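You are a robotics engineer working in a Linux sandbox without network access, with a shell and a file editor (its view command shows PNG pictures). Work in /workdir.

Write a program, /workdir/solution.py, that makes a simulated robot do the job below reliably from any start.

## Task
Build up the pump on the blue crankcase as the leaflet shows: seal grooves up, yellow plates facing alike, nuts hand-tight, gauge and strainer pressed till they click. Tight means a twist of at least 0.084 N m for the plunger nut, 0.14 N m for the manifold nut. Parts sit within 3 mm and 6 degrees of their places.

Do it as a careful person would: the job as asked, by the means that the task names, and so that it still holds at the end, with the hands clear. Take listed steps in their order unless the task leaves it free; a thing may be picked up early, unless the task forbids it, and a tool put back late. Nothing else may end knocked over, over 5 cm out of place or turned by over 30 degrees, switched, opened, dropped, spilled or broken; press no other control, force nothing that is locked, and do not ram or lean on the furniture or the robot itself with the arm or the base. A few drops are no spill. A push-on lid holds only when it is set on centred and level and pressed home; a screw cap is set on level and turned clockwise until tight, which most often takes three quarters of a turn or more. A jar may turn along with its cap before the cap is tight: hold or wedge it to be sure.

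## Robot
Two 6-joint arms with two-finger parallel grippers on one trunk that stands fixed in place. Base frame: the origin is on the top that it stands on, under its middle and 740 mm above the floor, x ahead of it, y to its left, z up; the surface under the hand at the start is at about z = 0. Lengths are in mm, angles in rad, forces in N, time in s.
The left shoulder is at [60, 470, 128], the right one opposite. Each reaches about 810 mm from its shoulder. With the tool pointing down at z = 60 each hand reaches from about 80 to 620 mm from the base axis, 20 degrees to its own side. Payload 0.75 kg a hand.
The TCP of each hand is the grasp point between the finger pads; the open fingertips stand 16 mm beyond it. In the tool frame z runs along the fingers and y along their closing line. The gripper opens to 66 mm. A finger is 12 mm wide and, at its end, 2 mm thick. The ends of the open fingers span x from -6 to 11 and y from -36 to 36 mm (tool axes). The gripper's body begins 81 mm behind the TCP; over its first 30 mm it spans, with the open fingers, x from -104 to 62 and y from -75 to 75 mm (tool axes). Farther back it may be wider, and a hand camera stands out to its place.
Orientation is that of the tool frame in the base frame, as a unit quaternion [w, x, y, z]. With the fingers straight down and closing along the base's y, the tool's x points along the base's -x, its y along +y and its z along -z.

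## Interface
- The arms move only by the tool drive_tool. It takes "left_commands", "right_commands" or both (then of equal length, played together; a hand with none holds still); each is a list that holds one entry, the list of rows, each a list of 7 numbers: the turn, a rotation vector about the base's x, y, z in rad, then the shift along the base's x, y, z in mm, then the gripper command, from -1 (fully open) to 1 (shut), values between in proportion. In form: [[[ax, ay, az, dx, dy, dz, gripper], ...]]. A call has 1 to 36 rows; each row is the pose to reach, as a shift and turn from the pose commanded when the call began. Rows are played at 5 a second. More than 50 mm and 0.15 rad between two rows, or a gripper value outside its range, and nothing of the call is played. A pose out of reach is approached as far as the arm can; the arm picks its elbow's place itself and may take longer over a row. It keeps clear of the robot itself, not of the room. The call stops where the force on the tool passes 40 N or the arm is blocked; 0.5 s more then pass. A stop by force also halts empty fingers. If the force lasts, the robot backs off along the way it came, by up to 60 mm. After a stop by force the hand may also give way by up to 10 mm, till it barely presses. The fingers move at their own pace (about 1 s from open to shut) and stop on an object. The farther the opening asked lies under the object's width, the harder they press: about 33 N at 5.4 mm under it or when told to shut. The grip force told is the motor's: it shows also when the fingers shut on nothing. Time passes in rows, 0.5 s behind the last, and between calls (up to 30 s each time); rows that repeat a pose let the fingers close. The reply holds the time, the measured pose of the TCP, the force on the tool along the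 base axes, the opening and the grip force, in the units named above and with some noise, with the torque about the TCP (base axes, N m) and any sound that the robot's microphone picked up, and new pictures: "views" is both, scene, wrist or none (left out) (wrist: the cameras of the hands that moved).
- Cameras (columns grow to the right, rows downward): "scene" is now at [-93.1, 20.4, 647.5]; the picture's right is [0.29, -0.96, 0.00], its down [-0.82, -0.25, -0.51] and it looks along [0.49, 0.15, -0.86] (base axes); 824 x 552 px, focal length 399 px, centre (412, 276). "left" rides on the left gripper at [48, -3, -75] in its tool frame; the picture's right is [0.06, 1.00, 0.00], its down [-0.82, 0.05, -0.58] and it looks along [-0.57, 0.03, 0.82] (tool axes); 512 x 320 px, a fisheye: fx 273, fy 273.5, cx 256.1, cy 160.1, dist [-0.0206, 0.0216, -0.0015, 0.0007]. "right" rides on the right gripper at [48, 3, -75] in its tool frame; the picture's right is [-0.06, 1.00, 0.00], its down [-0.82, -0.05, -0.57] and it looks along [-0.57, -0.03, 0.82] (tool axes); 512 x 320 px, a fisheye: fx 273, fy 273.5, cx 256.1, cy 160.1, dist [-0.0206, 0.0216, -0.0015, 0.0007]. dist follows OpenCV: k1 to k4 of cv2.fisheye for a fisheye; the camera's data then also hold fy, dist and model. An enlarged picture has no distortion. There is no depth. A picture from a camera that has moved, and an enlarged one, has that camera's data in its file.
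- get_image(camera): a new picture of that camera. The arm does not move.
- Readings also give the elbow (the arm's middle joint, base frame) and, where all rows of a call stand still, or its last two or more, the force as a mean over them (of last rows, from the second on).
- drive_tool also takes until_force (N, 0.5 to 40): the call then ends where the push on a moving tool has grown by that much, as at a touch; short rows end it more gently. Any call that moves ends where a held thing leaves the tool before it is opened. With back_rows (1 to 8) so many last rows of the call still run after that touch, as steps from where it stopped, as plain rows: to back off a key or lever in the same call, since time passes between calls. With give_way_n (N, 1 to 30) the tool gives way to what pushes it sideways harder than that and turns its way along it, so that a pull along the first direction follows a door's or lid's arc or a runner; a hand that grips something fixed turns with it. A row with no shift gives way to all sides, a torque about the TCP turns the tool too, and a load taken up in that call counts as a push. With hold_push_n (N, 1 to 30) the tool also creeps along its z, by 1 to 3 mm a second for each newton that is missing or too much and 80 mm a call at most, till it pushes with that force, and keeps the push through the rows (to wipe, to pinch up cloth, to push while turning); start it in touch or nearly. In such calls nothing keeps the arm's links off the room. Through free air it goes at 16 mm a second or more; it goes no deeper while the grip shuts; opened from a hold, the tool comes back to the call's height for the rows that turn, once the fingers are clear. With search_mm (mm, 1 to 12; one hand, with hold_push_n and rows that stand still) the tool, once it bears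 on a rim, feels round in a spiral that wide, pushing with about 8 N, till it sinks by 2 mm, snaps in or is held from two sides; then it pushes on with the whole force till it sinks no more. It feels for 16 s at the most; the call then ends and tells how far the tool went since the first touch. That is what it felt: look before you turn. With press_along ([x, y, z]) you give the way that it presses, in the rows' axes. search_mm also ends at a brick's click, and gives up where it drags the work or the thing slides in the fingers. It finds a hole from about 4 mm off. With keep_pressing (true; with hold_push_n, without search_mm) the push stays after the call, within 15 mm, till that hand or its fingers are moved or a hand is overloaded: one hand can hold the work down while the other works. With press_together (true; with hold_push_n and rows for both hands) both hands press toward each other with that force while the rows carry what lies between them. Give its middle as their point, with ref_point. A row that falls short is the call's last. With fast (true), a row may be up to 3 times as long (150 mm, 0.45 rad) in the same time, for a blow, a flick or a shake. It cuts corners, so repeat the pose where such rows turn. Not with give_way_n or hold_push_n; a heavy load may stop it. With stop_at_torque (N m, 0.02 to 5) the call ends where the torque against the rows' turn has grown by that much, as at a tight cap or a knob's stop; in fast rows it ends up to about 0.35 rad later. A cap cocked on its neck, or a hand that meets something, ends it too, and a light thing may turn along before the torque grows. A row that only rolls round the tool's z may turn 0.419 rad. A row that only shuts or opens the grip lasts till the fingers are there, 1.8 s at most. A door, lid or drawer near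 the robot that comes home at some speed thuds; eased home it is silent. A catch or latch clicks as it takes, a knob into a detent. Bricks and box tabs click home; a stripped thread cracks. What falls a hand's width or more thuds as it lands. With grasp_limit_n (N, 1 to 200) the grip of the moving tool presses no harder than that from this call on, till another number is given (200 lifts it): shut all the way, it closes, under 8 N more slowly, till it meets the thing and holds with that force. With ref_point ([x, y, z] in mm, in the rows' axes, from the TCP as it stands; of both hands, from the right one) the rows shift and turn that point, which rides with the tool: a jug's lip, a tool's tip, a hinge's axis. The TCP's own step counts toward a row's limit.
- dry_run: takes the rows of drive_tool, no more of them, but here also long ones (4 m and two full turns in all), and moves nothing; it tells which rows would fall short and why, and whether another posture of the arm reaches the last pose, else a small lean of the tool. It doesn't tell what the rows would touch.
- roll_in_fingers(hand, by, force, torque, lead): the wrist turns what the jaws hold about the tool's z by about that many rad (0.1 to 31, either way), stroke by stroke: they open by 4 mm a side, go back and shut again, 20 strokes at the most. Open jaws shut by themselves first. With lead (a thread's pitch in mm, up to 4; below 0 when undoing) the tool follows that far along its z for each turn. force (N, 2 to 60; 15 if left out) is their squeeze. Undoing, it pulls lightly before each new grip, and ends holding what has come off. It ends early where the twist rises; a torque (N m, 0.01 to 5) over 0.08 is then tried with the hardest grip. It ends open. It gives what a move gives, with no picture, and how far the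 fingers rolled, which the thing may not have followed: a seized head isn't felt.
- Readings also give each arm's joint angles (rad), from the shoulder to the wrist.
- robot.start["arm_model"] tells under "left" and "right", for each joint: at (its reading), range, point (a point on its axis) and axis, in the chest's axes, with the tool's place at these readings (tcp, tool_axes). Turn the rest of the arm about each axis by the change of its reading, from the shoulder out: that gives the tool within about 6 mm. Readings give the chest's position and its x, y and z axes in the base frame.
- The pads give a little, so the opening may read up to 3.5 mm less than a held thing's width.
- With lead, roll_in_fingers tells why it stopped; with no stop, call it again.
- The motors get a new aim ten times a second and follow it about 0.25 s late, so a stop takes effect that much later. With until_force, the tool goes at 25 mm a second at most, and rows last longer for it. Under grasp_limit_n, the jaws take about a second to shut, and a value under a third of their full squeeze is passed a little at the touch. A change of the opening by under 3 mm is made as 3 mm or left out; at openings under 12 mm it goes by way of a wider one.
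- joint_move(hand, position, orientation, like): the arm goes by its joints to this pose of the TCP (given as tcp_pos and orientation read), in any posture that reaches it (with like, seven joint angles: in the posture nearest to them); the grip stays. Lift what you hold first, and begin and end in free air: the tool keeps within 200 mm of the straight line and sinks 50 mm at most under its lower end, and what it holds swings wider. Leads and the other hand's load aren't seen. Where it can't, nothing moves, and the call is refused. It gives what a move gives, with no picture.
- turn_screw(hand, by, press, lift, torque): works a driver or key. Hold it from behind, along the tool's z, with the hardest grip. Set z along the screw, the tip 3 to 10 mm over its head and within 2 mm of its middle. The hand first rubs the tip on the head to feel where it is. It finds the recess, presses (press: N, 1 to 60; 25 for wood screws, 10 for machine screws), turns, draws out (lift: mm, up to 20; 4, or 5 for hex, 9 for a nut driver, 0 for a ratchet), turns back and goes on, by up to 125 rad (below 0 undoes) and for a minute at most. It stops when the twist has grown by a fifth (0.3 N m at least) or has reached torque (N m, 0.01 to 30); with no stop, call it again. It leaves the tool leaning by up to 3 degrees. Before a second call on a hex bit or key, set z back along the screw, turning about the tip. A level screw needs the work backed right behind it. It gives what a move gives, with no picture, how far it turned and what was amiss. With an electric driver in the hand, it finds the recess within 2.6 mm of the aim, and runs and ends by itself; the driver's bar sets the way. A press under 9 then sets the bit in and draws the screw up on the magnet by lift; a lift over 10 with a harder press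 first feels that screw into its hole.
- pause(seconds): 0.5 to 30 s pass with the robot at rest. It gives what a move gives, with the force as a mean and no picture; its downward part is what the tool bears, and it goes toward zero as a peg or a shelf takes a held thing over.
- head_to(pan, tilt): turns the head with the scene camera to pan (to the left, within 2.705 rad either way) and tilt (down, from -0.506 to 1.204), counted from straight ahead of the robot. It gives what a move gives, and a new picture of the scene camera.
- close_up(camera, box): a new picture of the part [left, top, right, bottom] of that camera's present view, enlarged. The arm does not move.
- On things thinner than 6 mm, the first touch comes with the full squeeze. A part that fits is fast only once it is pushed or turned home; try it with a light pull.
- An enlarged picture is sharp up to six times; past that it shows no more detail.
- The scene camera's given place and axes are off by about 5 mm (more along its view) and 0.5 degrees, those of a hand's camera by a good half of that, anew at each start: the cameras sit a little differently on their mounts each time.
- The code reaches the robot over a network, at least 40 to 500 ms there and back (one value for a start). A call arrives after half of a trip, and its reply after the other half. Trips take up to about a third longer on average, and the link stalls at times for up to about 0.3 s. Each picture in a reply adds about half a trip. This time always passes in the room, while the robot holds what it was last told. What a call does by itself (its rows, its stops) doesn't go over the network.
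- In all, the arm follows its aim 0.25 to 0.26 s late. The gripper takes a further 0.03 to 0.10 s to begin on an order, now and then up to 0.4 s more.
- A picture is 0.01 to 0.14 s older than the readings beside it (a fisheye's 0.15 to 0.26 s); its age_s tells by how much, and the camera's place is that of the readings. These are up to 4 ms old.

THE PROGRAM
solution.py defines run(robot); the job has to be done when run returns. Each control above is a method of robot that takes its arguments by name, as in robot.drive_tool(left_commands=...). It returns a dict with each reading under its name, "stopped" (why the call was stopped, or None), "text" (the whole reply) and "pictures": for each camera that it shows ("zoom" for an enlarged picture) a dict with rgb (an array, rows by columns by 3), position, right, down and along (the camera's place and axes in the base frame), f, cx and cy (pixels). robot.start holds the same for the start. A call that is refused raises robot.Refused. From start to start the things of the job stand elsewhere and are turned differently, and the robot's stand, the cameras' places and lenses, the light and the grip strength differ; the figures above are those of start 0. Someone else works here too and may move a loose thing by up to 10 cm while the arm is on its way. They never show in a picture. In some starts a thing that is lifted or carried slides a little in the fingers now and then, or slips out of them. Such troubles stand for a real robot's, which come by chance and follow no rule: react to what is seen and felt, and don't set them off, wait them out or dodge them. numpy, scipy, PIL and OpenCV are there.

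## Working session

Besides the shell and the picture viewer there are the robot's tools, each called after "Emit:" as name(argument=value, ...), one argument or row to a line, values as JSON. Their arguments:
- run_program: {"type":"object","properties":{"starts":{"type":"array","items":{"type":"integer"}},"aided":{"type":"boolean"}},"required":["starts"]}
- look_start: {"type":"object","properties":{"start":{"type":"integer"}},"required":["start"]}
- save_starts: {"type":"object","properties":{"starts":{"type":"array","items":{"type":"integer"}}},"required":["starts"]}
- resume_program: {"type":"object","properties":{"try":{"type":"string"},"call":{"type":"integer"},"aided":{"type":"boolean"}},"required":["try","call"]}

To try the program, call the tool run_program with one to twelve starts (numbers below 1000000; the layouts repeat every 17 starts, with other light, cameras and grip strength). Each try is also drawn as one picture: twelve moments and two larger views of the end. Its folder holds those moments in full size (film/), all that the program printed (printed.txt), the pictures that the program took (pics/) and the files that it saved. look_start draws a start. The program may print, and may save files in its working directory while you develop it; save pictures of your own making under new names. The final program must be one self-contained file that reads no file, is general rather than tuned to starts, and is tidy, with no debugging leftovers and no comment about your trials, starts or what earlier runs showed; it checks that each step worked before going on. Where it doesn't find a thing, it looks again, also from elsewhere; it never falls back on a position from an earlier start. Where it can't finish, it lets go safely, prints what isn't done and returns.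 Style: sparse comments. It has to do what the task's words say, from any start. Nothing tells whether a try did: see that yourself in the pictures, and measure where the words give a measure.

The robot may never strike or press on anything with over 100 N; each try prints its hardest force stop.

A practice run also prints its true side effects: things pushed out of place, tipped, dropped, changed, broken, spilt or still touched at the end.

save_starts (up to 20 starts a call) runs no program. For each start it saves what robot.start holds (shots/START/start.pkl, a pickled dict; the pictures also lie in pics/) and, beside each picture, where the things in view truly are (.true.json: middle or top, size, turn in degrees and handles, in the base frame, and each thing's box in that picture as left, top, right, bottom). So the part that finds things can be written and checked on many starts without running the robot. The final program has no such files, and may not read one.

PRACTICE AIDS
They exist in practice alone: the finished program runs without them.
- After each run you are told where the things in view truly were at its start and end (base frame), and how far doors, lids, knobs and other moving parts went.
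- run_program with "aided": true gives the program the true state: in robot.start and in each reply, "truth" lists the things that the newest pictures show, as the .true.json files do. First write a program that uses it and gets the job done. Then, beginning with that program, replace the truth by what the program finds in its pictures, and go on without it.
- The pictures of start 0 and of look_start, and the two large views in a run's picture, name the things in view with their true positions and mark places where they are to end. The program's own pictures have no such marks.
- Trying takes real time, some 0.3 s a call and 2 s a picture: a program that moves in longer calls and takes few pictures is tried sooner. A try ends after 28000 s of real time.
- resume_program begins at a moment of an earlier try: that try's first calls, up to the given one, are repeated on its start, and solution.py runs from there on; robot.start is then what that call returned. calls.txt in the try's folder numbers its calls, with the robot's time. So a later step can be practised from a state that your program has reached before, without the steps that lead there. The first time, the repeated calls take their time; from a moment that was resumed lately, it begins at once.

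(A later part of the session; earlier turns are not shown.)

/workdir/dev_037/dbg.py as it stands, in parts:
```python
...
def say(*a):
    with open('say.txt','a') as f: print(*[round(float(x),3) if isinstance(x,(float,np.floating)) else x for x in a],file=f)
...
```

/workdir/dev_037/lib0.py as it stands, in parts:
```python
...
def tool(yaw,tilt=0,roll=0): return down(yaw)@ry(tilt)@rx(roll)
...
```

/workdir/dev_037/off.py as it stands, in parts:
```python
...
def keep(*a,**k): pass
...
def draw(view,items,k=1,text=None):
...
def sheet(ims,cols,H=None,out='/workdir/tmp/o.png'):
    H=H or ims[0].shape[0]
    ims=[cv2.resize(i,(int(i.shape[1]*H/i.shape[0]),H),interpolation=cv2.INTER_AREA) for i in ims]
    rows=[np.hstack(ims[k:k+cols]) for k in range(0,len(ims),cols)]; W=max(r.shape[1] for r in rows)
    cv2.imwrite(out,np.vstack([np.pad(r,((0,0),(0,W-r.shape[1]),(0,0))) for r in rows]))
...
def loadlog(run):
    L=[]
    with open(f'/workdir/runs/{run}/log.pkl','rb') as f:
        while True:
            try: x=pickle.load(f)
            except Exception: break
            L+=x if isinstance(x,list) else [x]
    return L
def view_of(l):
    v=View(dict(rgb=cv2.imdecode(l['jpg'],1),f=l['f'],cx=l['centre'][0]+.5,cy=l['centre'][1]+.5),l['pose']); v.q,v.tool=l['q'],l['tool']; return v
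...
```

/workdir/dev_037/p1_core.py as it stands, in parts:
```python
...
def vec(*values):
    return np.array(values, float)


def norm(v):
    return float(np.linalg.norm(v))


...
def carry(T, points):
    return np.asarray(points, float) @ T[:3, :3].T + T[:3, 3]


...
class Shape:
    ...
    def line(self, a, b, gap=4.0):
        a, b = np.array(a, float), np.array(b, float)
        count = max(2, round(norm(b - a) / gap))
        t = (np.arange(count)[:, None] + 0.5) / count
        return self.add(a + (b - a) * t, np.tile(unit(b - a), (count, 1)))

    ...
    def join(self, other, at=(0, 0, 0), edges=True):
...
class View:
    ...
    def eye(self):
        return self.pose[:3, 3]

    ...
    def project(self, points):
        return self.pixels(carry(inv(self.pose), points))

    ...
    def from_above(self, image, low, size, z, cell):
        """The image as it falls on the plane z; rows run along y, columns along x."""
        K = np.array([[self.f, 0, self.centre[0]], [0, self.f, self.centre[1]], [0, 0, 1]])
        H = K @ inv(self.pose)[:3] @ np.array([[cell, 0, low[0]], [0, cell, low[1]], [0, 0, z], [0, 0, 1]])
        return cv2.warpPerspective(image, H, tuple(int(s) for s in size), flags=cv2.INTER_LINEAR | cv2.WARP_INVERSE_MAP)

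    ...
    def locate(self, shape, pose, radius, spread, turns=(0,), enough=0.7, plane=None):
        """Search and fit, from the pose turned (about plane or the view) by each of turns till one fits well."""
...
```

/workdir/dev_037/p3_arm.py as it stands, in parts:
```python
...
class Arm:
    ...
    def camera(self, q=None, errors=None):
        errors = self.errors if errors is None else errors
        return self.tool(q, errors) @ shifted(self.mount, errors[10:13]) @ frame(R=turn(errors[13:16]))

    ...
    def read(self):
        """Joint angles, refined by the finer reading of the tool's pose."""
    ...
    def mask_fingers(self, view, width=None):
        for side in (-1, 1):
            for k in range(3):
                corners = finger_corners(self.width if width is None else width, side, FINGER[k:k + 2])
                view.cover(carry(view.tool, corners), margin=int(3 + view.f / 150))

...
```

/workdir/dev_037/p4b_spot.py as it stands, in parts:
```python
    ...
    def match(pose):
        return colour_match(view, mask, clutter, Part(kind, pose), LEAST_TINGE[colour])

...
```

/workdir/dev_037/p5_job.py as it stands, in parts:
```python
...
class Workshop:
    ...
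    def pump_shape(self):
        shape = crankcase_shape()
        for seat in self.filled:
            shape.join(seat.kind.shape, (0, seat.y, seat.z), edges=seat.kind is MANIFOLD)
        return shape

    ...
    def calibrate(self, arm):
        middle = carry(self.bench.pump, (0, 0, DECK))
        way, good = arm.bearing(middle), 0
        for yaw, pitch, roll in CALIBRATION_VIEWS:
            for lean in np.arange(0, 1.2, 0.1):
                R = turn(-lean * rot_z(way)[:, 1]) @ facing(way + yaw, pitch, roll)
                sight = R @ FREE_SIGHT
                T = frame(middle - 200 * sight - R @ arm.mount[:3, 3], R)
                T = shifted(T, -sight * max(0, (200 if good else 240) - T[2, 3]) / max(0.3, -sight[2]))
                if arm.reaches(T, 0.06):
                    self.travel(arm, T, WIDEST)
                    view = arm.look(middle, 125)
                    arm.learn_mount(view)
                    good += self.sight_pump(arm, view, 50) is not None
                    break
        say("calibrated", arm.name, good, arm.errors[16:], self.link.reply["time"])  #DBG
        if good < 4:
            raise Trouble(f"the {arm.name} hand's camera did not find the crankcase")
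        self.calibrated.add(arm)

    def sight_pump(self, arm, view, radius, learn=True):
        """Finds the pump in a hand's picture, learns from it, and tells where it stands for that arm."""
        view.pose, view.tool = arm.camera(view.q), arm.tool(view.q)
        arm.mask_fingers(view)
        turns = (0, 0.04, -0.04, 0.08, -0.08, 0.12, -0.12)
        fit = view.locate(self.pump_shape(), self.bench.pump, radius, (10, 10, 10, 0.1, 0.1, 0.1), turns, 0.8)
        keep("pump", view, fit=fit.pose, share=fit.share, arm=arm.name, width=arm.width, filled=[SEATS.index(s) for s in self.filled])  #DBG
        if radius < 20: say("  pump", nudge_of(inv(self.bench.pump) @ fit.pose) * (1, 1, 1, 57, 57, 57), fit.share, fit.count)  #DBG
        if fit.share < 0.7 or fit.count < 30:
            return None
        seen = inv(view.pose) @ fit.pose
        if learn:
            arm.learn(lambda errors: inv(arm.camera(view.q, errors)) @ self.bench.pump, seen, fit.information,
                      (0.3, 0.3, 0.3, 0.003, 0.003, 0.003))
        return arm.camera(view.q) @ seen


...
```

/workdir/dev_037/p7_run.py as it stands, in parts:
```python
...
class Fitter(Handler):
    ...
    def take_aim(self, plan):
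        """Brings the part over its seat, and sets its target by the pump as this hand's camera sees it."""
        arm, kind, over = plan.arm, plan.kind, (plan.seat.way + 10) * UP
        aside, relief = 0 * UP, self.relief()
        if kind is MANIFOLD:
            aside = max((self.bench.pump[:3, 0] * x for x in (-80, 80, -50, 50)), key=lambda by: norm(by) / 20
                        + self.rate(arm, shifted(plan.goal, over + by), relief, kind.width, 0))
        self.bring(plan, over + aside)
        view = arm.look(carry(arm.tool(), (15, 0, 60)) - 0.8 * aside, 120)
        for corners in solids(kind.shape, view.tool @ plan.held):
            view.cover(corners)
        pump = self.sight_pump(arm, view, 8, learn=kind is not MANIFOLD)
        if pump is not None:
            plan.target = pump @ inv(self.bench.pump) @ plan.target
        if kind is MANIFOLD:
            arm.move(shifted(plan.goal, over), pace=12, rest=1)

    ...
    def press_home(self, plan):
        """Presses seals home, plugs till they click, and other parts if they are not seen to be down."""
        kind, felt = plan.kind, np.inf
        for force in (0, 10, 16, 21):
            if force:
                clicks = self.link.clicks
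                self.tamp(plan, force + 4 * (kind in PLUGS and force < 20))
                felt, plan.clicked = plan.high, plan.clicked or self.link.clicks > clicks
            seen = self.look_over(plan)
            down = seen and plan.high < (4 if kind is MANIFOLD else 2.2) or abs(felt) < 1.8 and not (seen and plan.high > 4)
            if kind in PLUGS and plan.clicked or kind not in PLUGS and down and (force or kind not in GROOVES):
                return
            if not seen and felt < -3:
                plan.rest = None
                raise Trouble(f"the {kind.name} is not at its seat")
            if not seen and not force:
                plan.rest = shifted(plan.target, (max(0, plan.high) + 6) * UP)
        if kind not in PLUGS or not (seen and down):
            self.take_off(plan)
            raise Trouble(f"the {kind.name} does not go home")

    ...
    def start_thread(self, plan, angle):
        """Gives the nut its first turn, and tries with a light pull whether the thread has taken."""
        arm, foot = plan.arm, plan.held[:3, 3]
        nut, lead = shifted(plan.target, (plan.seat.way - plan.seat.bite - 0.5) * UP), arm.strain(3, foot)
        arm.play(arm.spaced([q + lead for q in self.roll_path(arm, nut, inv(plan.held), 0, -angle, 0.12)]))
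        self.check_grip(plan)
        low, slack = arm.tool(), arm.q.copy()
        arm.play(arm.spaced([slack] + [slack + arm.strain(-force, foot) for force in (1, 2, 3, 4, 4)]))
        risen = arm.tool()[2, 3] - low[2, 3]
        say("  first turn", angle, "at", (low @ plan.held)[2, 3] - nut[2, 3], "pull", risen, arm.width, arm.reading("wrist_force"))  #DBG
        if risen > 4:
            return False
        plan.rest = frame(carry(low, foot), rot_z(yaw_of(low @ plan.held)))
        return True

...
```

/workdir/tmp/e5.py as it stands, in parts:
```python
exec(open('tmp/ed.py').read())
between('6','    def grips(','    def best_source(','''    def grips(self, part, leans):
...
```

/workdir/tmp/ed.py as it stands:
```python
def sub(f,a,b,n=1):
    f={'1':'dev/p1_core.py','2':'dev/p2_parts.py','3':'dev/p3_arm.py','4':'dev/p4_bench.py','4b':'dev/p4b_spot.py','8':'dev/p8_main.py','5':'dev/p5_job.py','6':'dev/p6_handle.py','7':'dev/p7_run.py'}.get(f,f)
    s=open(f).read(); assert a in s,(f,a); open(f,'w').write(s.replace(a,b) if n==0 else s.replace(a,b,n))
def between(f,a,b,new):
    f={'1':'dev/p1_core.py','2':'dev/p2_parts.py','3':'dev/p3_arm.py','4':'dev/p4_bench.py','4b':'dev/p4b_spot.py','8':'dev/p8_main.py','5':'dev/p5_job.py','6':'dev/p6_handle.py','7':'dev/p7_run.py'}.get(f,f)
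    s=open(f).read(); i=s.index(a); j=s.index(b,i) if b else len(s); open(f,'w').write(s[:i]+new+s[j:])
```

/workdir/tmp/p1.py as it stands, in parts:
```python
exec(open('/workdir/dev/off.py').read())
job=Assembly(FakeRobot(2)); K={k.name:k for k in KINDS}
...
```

```bash
cd /workdir && python - <<'E'
exec(open('tmp/ed.py').read())
between('5','    def sight_pump','        keep("pump"','''    def sight_pump(self, arm, view, learn=True):
        """Finds the pump in a hand's picture, learns from it, and tells where it stands for that arm."""
        view.pose, view.tool = arm.camera(view.q), arm.tool(view.q)
        arm.mask_fingers(view)
        shape, known = self.pump_shape(), arm in self.calibrated
        fit = view.fit(shape, self.bench.pump, (2, 2, 2, 0.01, 0.01, 0.01), reaches=(10, 6, 4, 3, 2))
        if fit.share < 0.75 or not known:
            turns = (0, 0.04, -0.04, 0.08, -0.08, 0.12, -0.12)
            fit = view.locate(shape, self.bench.pump, 8 if known else 50, (10, 10, 10, 0.1, 0.1, 0.1), turns, 0.8)
''')
sub('5','if radius < 20: say(','if known: say(')
sub('5','self.sight_pump(arm, view, 50)','self.sight_pump(arm, view)')
sub('7','self.sight_pump(arm, view, 8, learn','self.sight_pump(arm, view, learn')
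E
grep -h "first turn" runs/03[4-7]_start*/say.txt | awk '{print $5,$7,$8}' | sort -n | awk 'NR<=10||NR%15==0{printf "%s | ",$0} {a[NR]=$0} END{print ""; for(i=NR-6;i<=NR;i++) printf "%s | ",a[i]; print NR}'
python - <<'E'
import glob,re,collections
W=collections.defaultdict(list)
for f in glob.glob('/workdir/runs/03[4-7]_start*/say.txt'):
    k=None
    for l in open(f):
        if l.startswith('PLAN'): k=l[5:l.index('[')].strip()
        m=re.match(r'  shut ([\d.]+)',l) 
        if m: W[k,'shut'].append(float(m[1]))
        m=re.match(r'  peck .*\) \S+ ([\d.]+) ',l)
        if m: W[k,'peck'].append(float(m[1]))
for k,v in sorted(W.items()): v.sort(); print(k,len(v),v[:5],v[len(v)//2],v[-5:])
E
```

```text
-12.395 0.566 15.0 | -2.243 0.299 18.8 | -2.152 0.575 19.0 | -2.106 0.374 18.7 | -2.053 1.152 18.9 | -2.04 0.003 12.8 | -1.993 0.48 19.2 | -1.899 0.517 18.8 | -1.866 0.647 18.7 | -1.862 0.41 18.9 | -1.665 0.654 19.2 | -1.346 0.557 18.9 | -0.742 0.367 18.8 | -0.194 0.957 12.8 | 0.215 3.072 12.4 | 0.565 0.341 12.1 | 0.957 0.327 12.4 | 
1.075 1.474 12.2 | 1.081 0.965 12.5 | 1.148 0.15 12.3 | 1.15 0.241 12.3 | 1.164 0.143 12.3 | 1.203 2.042 12.2 | 1.518 2.043 12.2 | 113
('ceramic plunger', 'peck') 92 [14.7, 14.7, 14.7, 14.8, 14.8] 15.0 [15.1, 15.2, 15.2, 15.2, 15.2]
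('ceramic plunger', 'shut') 102 [0.0, 14.7, 14.7, 14.8, 14.8] 15.0 [15.2, 15.2, 15.2, 15.2, 15.2]
('gauge', 'peck') 37 [38.7, 38.8, 38.8, 38.8, 38.8] 39.1 [39.4, 39.4, 39.4, 39.4, 39.7]
('gauge', 'shut') 51 [38.8, 38.8, 38.8, 38.8, 38.9] 39.1 [39.4, 39.4, 39.4, 39.4, 39.7]
('manifold nut', 'peck') 50 [18.0, 18.0, 18.0, 18.0, 18.0] 18.2 [18.4, 18.4, 18.4, 18.4, 18.4]
('manifold nut', 'shut') 100 [18.0, 18.0, 18.0, 18.0, 18.0] 18.2 [20.9, 20.9, 20.9, 20.9, 20.9]
('oil seal', 'peck') 86 [21.2, 21.3, 21.4, 21.5, 21.5] 22.4 [22.9, 22.9, 22.9, 22.9, 23.0]
('oil seal', 'shut') 103 [21.2, 21.2, 21.2, 21.3, 21.3] 21.8 [22.1, 22.1, 22.1, 22.1, 22.1]
('plunger nut', 'peck') 72 [12.1, 12.1, 12.1, 12.1, 12.1] 12.2 [12.4, 12.4, 12.4, 12.4, 13.4]
('plunger nut', 'shut') 113 [11.8, 12.1, 12.1, 12.1, 12.1] 12.2 [12.4, 13.3, 13.4, 13.4, 13.5]
('pump manifold', 'peck') 51 [37.7, 37.7, 37.7, 37.8, 37.8] 37.8 [38.0, 38.0, 38.0, 38.0, 38.0]
('pump manifold', 'shut') 62 [37.7, 37.7, 37.7, 37.8, 37.8] 37.8 [38.0, 38.0, 38.0, 38.0, 38.0]
('seal housing', 'peck') 106 [26.4, 26.4, 26.4, 26.4, 26.4] 26.9 [27.1, 27.2, 27.2, 27.2, 27.2]
('seal housing', 'shut') 119 [26.4, 26.4, 26.4, 26.4, 26.4] 26.9 [27.2, 27.2, 27.2, 27.2, 27.2]
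('strainer', 'peck') 41 [20.0, 20.0, 20.0, 20.1, 20.1] 20.4 [20.5, 20.5, 20.5, 20.6, 20.6]
('strainer', 'shut') 64 [20.0, 20.0, 20.0, 20.0, 20.0] 20.4 [20.6, 20.6, 20.6, 20.8, 20.8]
('water seal', 'peck') 95 [0.0, 17.3, 17.4, 17.5, 17.6] 22.9 [23.6, 23.7, 23.7, 23.8, 23.8]
('water seal', 'shut') 109 [16.3, 16.8, 17.0, 17.0, 17.1] 18.2 [19.3, 19.4, 19.5, 19.6, 23.9]
```

```bash
cd /workdir && awk '/#123 held/{f=1} f' runs/037_start103/say.txt | grep -v "settled\|feel\|stroke" | cut -c1-200 | head -75
```

```text
      #123 held
  held [ 5.63 -0.12 21.66] change [ 1.24 -0.11 -1.84 -0.16  1.45 -0.19] 0.817 18.9
      #124 pump
  pump [-0.33  4.8  -0.08  0.31  0.01  0.16] 0.961 59.607
    lower [-0.32 -1.19 -4.44] [5.3, 14.5, 2.2]
    lower [-0.4  -1.86 -3.08] [5.3, 14.8, 2.3]
    lower [-0.18 -1.26 -2.29] [6.1, 12.5, 2.0]
    lower [-0.57 -0.99 -1.1 ] [6.2, 14.3, 2.2]
    lower [-0.68 -1.09 -1.11] [6.0, 13.5, 1.6]
    lower [-0.42 -1.8  -0.01] [2.8, 8.3, 4.2]
  peck (0, 0, 0) 0.005 23.5 1738.8
    lower [ -0.94  -0.41 -18.76] [-3.1, -8.0, -3.8]
    lower [ -0.83  -0.36 -18.75] [-1.5, -1.9, 1.2]
    lower [ -1.01  -0.94 -18.86] [0.9, 3.0, 4.1]
  home 16.855 23.1 1743.8
      #125 seated
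  seated [-0.23  0.11  3.05] 0.167 18.164
      #126 seated
  seated [ 0.54 -0.1   6.34] 0.221 23.698
    lower [ -0.96   0.31 -29.42] [0.5, 0.9, 4.3]
    lower [ -0.47   0.86 -26.67] [1.9, 4.9, 2.4]
    lower [ -0.57   0.49 -26.01] [2.5, 5.3, 5.5]
    lower [ -0.55   0.43 -25.78] [-2.7, -6.0, 3.5]
    lower [ -0.71   0.48 -25.14] [-3.2, -5.0, 6.5]
    lower [ -0.78   0.48 -25.3 ] [4.2, 6.0, 7.8]
    lower [ -0.7    0.42 -25.27] [-3.2, -6.4, 5.3]
    lower [ -0.65   0.35 -25.19] [-5.4, -11.3, 6.1]
  before tamp 22.193 18.5
    press 10 [0.5, 3.3, 21.5] [274.18  47.54 143.69] 0
  after tamp 22.695 18.0
      #127 seated
  seated [ 0.41 -0.04  6.5 ] 0.185 20.122
      #128 seated
  seated [0.33 0.01 6.54] 0.202 22.05
    lower [ -1.36  -1.59 -30.97] [2.1, 5.7, 3.8]
    lower [ -1.3   -0.64 -28.59] [1.2, 2.3, 1.6]
    lower [ -1.41  -0.67 -28.39] [2.0, 4.5, 3.1]
    lower [ -1.55  -0.56 -26.37] [1.6, 5.2, 5.1]
    lower [ -1.45  -0.71 -26.31] [2.8, 5.4, 5.1]
    lower [ -1.54  -1.02 -26.  ] [2.0, 6.7, 7.8]
    lower [ -1.73  -1.22 -25.88] [2.4, 7.3, 9.7]
  before tamp 22.878 19.6
    press 16 [-4.2, -7.5, 24.7] [274.67  48.79 142.09] 0
  after tamp 20.72 20.9
      #129 seated
  seated [0.31 0.04 6.33] 0.199 21.44
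      #130 seated
  seated [-0.4   0.07 17.58] 0.197 21.481
    lower [ -1.4   -1.25 -27.16] [1.6, 4.8, 3.0]
    lower [ -1.4   -1.26 -26.63] [4.5, 9.3, 6.8]
    lower [ -1.47  -1.18 -26.57] [1.6, 5.7, 4.3]
    lower [ -1.59  -1.4  -26.18] [5.0, 8.1, 7.4]
    lower [ -1.63  -1.61 -25.93] [3.9, 7.1, 8.3]
  before tamp 22.927 19.8
  STOPPED 924 drive_tool stopped in row 12 (right hand): the force on the tool passed its limit at 40 N (the readings are from after the stop); the commanded pose is now the measured one
    press 21 [2.0, 4.8, 3.6] [275.18  48.3  141.99] 0
  after tamp 20.777 21.3
      #131 seated
  seated [ 0.18 -0.05  6.54] 0.197 21.283
      #132 seated
  seated [-0.33  0.14 17.91] 0.197 21.468
    lower [ 0.28 -0.54 -7.83] [1.8, 6.5, 4.0]
    lower [-1.48 -0.07 -5.63] [3.0, 6.8, 3.0]
    lower [ 0.02 -0.48 -2.77] [2.4, 6.4, 3.9]
    lower [-0.34 -0.22 -1.48] [2.3, 6.1, 4.0]
    lower [-0.36 -0.13 -1.18] [0.4, -0.3, 1.5]
    lower [ 0.35 -0.79  1.35] [2.4, 5.6, 4.6]
TROUBLE the water seal does not go home 1823.1 [wall 1522 cpu 139]
      #133 held
  held [ 8.71  0.67 20.3 ] change [-1.51 -0.16 -3.2  -0.    1.51 -0.  ] 0.156 23.1
    lower [-0.1   0.52 -8.5 ] [-3.2, -4.6, 7.9]
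    lower [-0.16  0.05 -7.54] [-3.6, -5.2, 9.1]
    lower [-0.33 -0.29 -7.33] [-2.1, -1.6, 7.2]
    lower [ 0.03 -0.42 -6.41] [-4.2, -4.0, 10.1]
    lower [-0.09 -0.69 -6.01] [-2.4, -1.6, 7.3]
```

```bash
cd /workdir && python - <<'E'
import glob,re,collections
n=0
for f in sorted(glob.glob('/workdir/runs/03[2-7]_start*/say.txt')):
    k=None; seq=[]
    for l in open(f):
        if l.startswith('PLAN'): k=l[5:l.index('[')].strip(); seq=[]
        m=re.match(r'  (before|after) tamp (\S+)',l) 
        if m: seq.append(round(float(m[2]),1))
        if l.startswith(('DONE','TROUBLE')) and seq:
            n+=1
            if max(seq[1::2] or [0])>3.5: print(f[14:-8],k,seq,l[:40].strip())
            seq=[]
print(n)
E
```

```text
032_start9 pump manifold [30.3, 29.5, 28.6, 27.0, 25.7, 24.6] TROUBLE the pump manifold does not go ho
032_start9 pump manifold [23.3, 23.3, 23.3, 23.1, 23.2, 23.2] TROUBLE the pump manifold does not go ho
032_start9 pump manifold [22.9, 22.9, 23.2, 24.0, 22.8, 23.0] TROUBLE the pump manifold does not go ho
032_start9 pump manifold [23.2, 23.2, 22.9, 22.8, 23.1, 23.1] TROUBLE the pump manifold does not go ho
032_start9 pump manifold [23.0, 23.0, 23.0, 23.0, 23.0, 23.0] TROUBLE the pump manifold does not go ho
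032_start9 pump manifold [23.0, 23.1, 23.3, 23.2, 23.2, 23.2] TROUBLE the pump manifold does not go ho
032_start9 pump manifold [23.1, 23.1, 23.1, 23.1, 22.8, 22.9] TROUBLE the pump manifold does not go ho
032_start9 pump manifold [22.9, 23.1, 23.0, 23.0, 23.1, 23.1] TROUBLE the pump manifold does not go ho
032_start9 pump manifold [22.9, 23.0, 23.0, 23.6, 23.1, 23.1] TROUBLE the pump manifold does not go ho
035_start34 water seal [24.8, 24.4, 22.8, 18.2, 10.8, 0.9] DONE water seal 0.0 high 1.605 t 1326.5
035_start34 pump manifold [16.1, 16.0, 15.6, 15.5, 15.6, 15.6] TROUBLE the pump manifold does not go ho
035_start34 pump manifold [15.4, 15.4, 15.4, 15.2, 15.2, 15.1] TROUBLE the pump manifold does not go ho
035_start34 pump manifold [14.1, 14.0, 13.9, 13.6, 13.3, 12.8] TROUBLE the pump manifold does not go ho
035_start34 pump manifold [11.7, 11.5, 8.6, 8.5, 8.7, 8.7] TROUBLE the pump manifold does not go ho
035_start34 pump manifold [8.4, 8.2, 8.4, 8.4, 8.3, 8.3] TROUBLE the pump manifold does not go ho
035_start34 pump manifold [8.5, 8.5, 8.5, 8.4, 8.5, 8.5] TROUBLE the pump manifold does not go ho
035_start34 pump manifold [8.5, 8.6, 8.6, 8.5, 8.6, 8.6] TROUBLE the pump manifold does not go ho
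035_start34 pump manifold [8.8, 8.8, 8.8, 8.8, 8.5, 8.6] TROUBLE the pump manifold does not go ho
035_start38 water seal [13.7, 12.3, 13.0, 12.6, 12.9, 12.1] TROUBLE the water seal does not go home
035_start41 pump manifold [6.7, 6.9, 6.7, 6.4, 6.5, 6.3] TROUBLE the pump manifold does not go ho
035_start41 pump manifold [6.7, 7.0, 6.3, 6.3, 6.7, 6.5] TROUBLE the pump manifold does not go ho
035_start41 pump manifold [6.6, 6.8, 6.4, 6.2, 6.4, 6.1] TROUBLE the pump manifold does not go ho
035_start41 pump manifold [6.6, 6.5, 6.7, 6.3, 6.6, 6.0] TROUBLE the pump manifold does not go ho
035_start43 water seal [10.1, 10.4, 10.1, 10.1, 9.4, 9.2] TROUBLE the water seal does not go home
035_start43 water seal [9.5, 9.4, 9.2, 9.4, 8.3, 8.7] TROUBLE the water seal does not go home
035_start44 seal housing [12.3, 12.4, 12.1, 12.2] DONE seal housing 42.0 high 0.516 t 648.
035_start44 water seal [2.5, 2.6, 11.4, 11.7, 11.2, 11.4] TROUBLE the water seal does not go home
036_start46 water seal [3.4, 2.9, 11.0, 11.3, 0.7, 0.7] DONE water seal 0.0 high -0.051 t 757.4
036_start48 water seal [10.7, 8.3, 14.4, 14.3, 11.1, 2.9] TROUBLE the water seal does not go home
037_start103 water seal [22.2, 22.7, 22.9, 20.7, 22.9, 20.8] TROUBLE the water seal does not go home
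276
```

```bash
cd /workdir && python - <<'E'
exec(open('tmp/ed.py').read())
sub('7','''            if not seen and not force:
''','''            if force and felt > 8:
                break
            if not seen and not force:
''')
sub('7','''        if risen > 4:
''','''        if risen > 4 or carry(low, foot)[2] < nut[2, 3] - 5:
''')
E
python - <<'E'
import glob,re,collections
for f in sorted(glob.glob('/workdir/runs/03[1-7]_start*/say.txt')):
    T=open(f).read().split('\n'); k=None
    if any('INJECTED' in l for l in T): continue
    for i,l in enumerate(T):
        if l.startswith('PLAN'): k=l[5:l.index('[')].strip(); src=l[l.index('['):l.index(']')+1]
        if l.startswith('TROUBLE') and ('left the tool' in l or 'not in the hand' in l):
            nxt=[x for x in T[i+1:] if x.startswith(('SEARCH','DONE','TROUBLE'))][:4]
            print(f[14:-8],k,src,l[8:50],'|',' | '.join(re.sub(r'np.float64|\[wall.*','',x)[:130 if x[0]=='S' else 36] for x in nxt[:3]))
E
```

```text
031_start0 manifold nut [165.72 -14.33   8.91] the manifold nut is not in the hand 698.6  | DONE manifold nut 76.0 high 1.031 t  | DONE strainer 21 high 0.166 t 1003.4 | DONE gauge -21 high -0.735 t 1104.9 
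031_start2 plunger nut [154.81  79.22   6.32] the plunger nut is not in the hand 236.0 [ | DONE plunger nut -42.0 high 1.095 t  | DONE seal housing -42.0 high 0.288 t | DONE water seal -42.0 high 0.654 t 5
031_start3 water seal [447.99  95.7    4.62] the water seal is not in the hand 609.6 [w | DONE water seal 0.0 high 1.23 t 693.
031_start6 water seal [362.37  -7.81   4.6 ] the water seal is not in the hand 442.2 [w | SEARCH [361.79 -10.43   0.  ] [('water seal', 267.0, -236.0, 1, (0.89))] lacking 0 453.4 | TROUBLE the water seal is not in the | SEARCH [ 267.96 -235.41    0.  ] [('water seal', 266.0, -237.0, 1, (0.9))] lacking 0 482.5
031_start6 water seal [ 266.76 -235.52    4.62] the water seal is not in the hand 473.2 [w | SEARCH [ 267.96 -235.41    0.  ] [('water seal', 266.0, -237.0, 1, (0.9))] lacking 0 482.5 | TROUBLE the water seal is not in the | SEARCH [ 268.02 -236.05    0.  ] [('water seal', 265.0, -237.0, 1, (0.89))] lacking 0 513.4
031_start6 water seal [ 266.09 -236.54    4.64] the water seal is not in the hand 504.1 [w | SEARCH [ 268.02 -236.05    0.  ] [('water seal', 265.0, -237.0, 1, (0.89))] lacking 0 513.4 | TROUBLE the water seal is not where  | SEARCH [ 267.96 -238.5     0.  ] [('water seal', 265.0, -237.0, 1, (0.9))] lacking 0 534.9
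031_start7 manifold nut [ 191.59 -234.65    9.6 ] the manifold nut is not in the hand 302.8  | TROUBLE the manifold nut could not b | SEARCH [269.46  27.87   0.  ] [('manifold nut', 489.0, -170.0, 1, (0.79)), ('manifold nut', 385.0, 172.0, 1, (0.74))] lacking 0 37 | TROUBLE the manifold nut could not b
032_start11 water seal [196.19  91.97   4.65] the left arm was stopped in row 3 (left ha | SEARCH [194.53  95.21   0.  ] [('water seal', 196.0, 96.0, 1, (0.88))] lacking 0 1731.4 | DONE water seal 42.0 high 0.949 t 17 | DONE pump manifold 0 high 0.202 t 18
032_start13 manifold nut [ 163.99 -300.37    9.63] the manifold nut is not in the hand 2107.9 | DONE manifold nut -76.0 high 0.116 t | DONE manifold nut 76.0 high 0.004 t  | DONE strainer 21 high -0.489 t 2725.
032_start15 plunger nut [213.93 257.1    6.42] the plunger nut is not in the hand 1026.3  | DONE plunger nut 0.0 high -0.267 t 1 | DONE plunger nut 42.0 high 1.319 t 1 | DONE seal housing -42.0 high 0.413 t
032_start9 plunger nut [446.22 -51.57   6.31] the plunger nut is not in the hand 1274.8  | DONE plunger nut 0.0 high 1.097 t 15 | DONE seal housing -42.0 high 0.701 t | DONE seal housing 0.0 high 0.576 t 1
032_start9 water seal [ 417.18 -249.52    4.66] the right arm was stopped in row 8 (right  | SEARCH [ 418.73 -244.21    0.  ] [('water seal', 393.0, -314.0, 1, (0.95)), ('water seal', 1.0, -293.0, 1, (0.86)), ('water seal', | DONE water seal -42.0 high -0.559 t  | DONE water seal 0.0 high 2.075 t 184
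034_start18 plunger nut [187.62  58.94   6.35] the plunger nut is not in the hand 895.1 [ | DONE plunger nut 0.0 high -0.647 t 1 | DONE plunger nut 42.0 high 1.007 t 1 | DONE seal housing -42.0 high 0.391 t
034_start21 manifold nut [ 317.54 -114.12    9.69] the manifold nut is not in the hand 1945.5 | DONE manifold nut -76.0 high 0.042 t | DONE manifold nut 76.0 high 0.747 t  | DONE strainer 21 high -0.021 t 2548.
034_start22 manifold nut [406.13 260.28   9.8 ] the left arm was stopped in row 8 (left ha | SEARCH [406.9  254.68   0.  ] [('manifold nut', 133.0, -68.0, 1, (0.89)), ('manifold nut', 418.0, 159.0, 0, (0.6))] lacking 0 1834 | DONE manifold nut -76.0 high 0.137 t | DONE manifold nut 76.0 high 0.291 t 
034_start22 gauge [332.88 281.    22.52] the left arm was stopped in row 20 (left h | SEARCH [290.57 236.87   0.  ] [('gauge', 323.0, 335.0, 0, (0.54))] lacking 0 2751.9 | TROUBLE no gauge can be gripped 2751 | TROUBLE no gauge can be gripped 2751
034_start24 manifold nut [164.84   2.72   9.65] the left arm was stopped in row 1 (left ha | SEARCH [159.24   5.25   0.  ] [('manifold nut', 148.0, 7.0, 1, (0.89)), ('manifold nut', 493.0, -171.0, 1, (0.78))] lacking 0 2084 | DONE manifold nut -76.0 high 0.807 t | DONE manifold nut 76.0 high 0.661 t 
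034_start31 water seal [ 208.88 -327.11    4.65] the water seal is not in the hand 2010.8 [ | DONE water seal 0.0 high 0.472 t 204 | DONE water seal 42.0 high 0.7 t 2180 | DONE pump manifold 0 high 2.373 t 23
037_start100 plunger nut [218.9  268.02   6.38] the plunger nut is not in the hand 604.9 [ | DONE plunger nut -42.0 high 0.777 t  | DONE plunger nut 0.0 high 0.046 t 11 | DONE plunger nut 42.0 high 0.684 t 1
037_start103 manifold nut [164.82   0.46   9.65] the left arm was stopped in row 7 (left ha | SEARCH [163.74  -5.     0.  ] [('manifold nut', 104.0, 2.0, 0, (0.72))] lacking 0 2478.5 | TROUBLE the manifold nut lies anothe | TROUBLE the manifold nut lies anothe
037_start109 oil seal [391.91 169.09   4.48] the left arm was stopped in row 1 (left ha | SEARCH [391.87 172.57   0.  ] [('oil seal', 389.0, 171.0, 1, (0.98)), ('oil seal', 354.0, 281.0, 1, (0.95))] lacking 0 292.6 | DONE oil seal 0.0 high -1.723 t 375. | DONE oil seal 42.0 high -1.622 t 449
037_start109 water seal [443.1  -49.59   4.63] the right arm was stopped in row 8 (right  | SEARCH [449.11 -43.95   0.  ] [('water seal', 431.0, -127.0, 1, (0.91)), ('water seal', 341.0, 74.0, 1, (0.89)), ('water seal', 37 | DONE water seal -42.0 high -0.048 t  | DONE water seal 0.0 high 1.607 t 207
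037_start109 pump manifold [165.01  -0.05  26.  ] the left arm was stopped in row 5 (left ha | SEARCH [162.32  -4.06   0.  ] [] lacking 1 2527.8 | TROUBLE no pump manifold was found 2 | SEARCH [272.24  99.87   0.  ] [] lacking 1 2727.5
```

```bash
cd /workdir && cat > tmp/m1.py <<'E'
exec(open('/workdir/dev/off.py').read())
L=loadlog('037_start109'); ims=[]; P=vec(123,5,19)
last=max(i for i,l in enumerate(L) if l['tag']=='see'); seen=[]
for i,l in enumerate(L[last:],last):
    if l['tag']!='note': continue
    v=view_of(l); c=v.project(P); H,W=v.rgb.shape[:2]
    if 60<c[0]<W-60 and 60<c[1]<H-60 and not any(norm(v.eye-e)<5 and norm(c-k)<5 for e,k in seen):
        seen.append((v.eye,c)); s=v.f/norm(P-v.eye)*230
        im=cv2.resize(cv2.getRectSubPix(v.rgb[:,:,::-1].copy(),(int(s),int(s)),tuple(c)),(480,480),interpolation=cv2.INTER_CUBIC)
        cv2.putText(im,'%d %s'%(i,v.eye.round()),(3,20),0,.6,(0,255,255),1); ims.append(im)
ims=ims[:4]
for i in (last-1,last): ims.append(draw(view_of(L[i]),[]))
sheet(ims,3,480)
E
python tmp/m1.py; ls runs/037_start109/ runs/037_start109/film | head -30
```

```text
runs/037_start109/:
calls.txt
film
film.png
log.pkl
pics
printed.txt
say.txt
solution.py

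runs/037_start109/film:
00_0s.png
01_85s.png
02_199s.png
03_459s.png
04_791s.png
05_1220s.png
06_1670s.png
07_2087s.png
08_2528s.png
09_2928s.png
10_3293s.png
11_3525s.png
```

View /workdir/tmp/o.png

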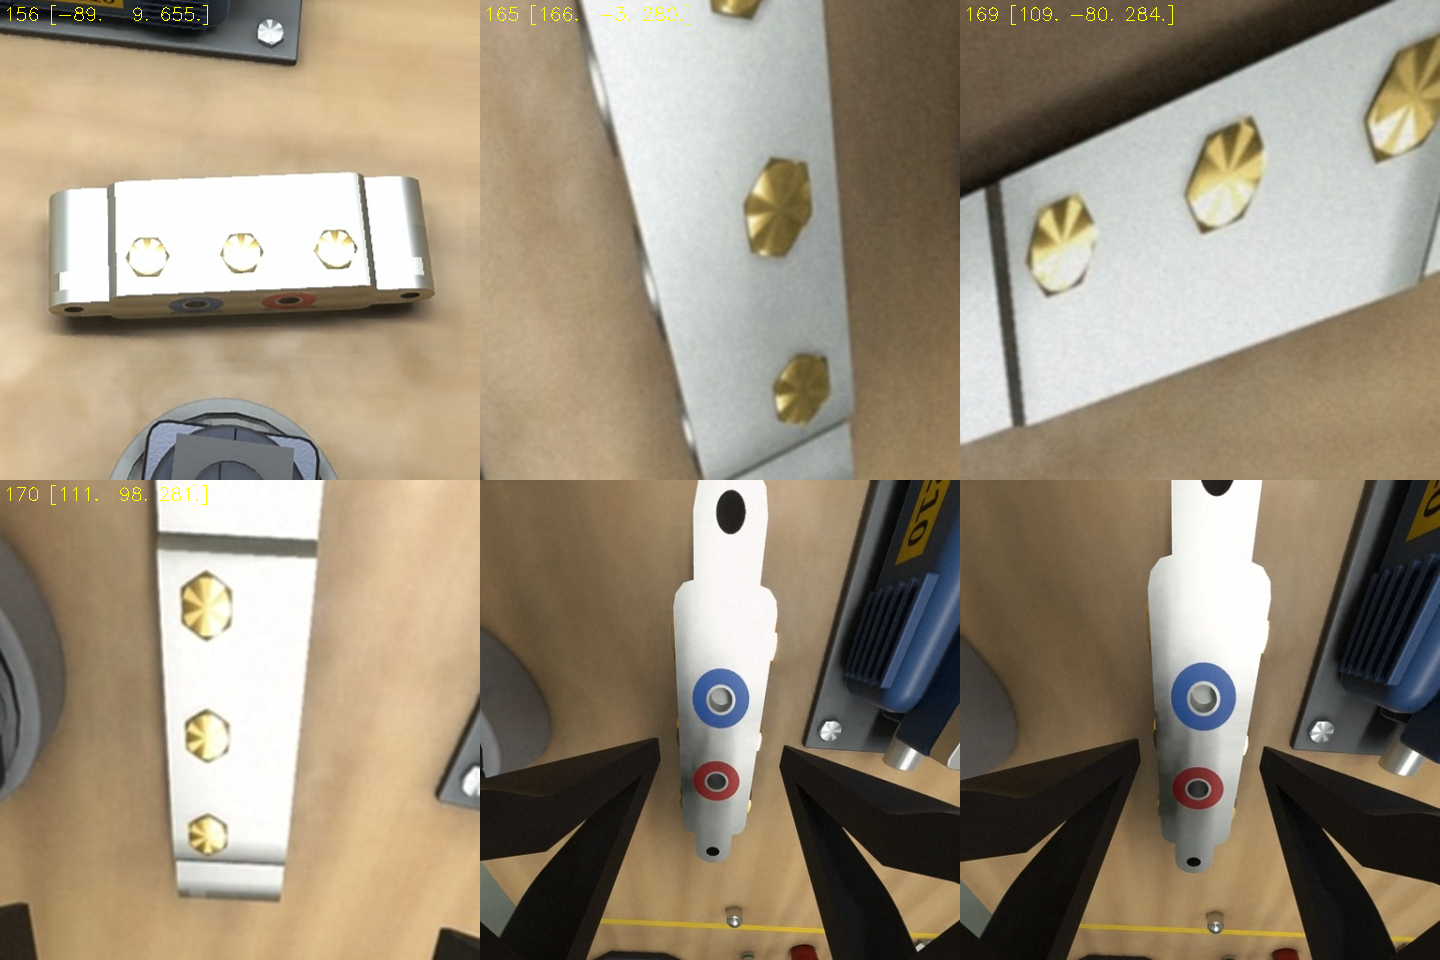

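```bash
cd /workdir && cat > tmp/m2.py <<'E'
exec(open('/workdir/dev/off.py').read())
L=loadlog('037_start109'); ims=[]
for i in (156,165,169,170):
    v=view_of(L[i]); im=v.from_above(v.rgb[:,:,::-1].copy(),(70,-100),(400,840),38,.25).copy()
    for x in range(70,170,10): cv2.line(im,(4*(x-70),0),(4*(x-70),839),(0,0,255) if x%50==0 else (255,200,0),1)
    for y in range(-100,110,10): cv2.line(im,(0,4*(y+100)),(399,4*(y+100)),(0,0,255) if y%50==0 else (255,200,0),1)
    im0=v.from_above(v.rgb[:,:,::-1].copy(),(70,-100),(400,840),38,.25)
    ims.append(cv2.addWeighted(im,.4,im0,.6,0))
sheet(ims,4)
E
python tmp/m2.py
```

```text
(no output)
```

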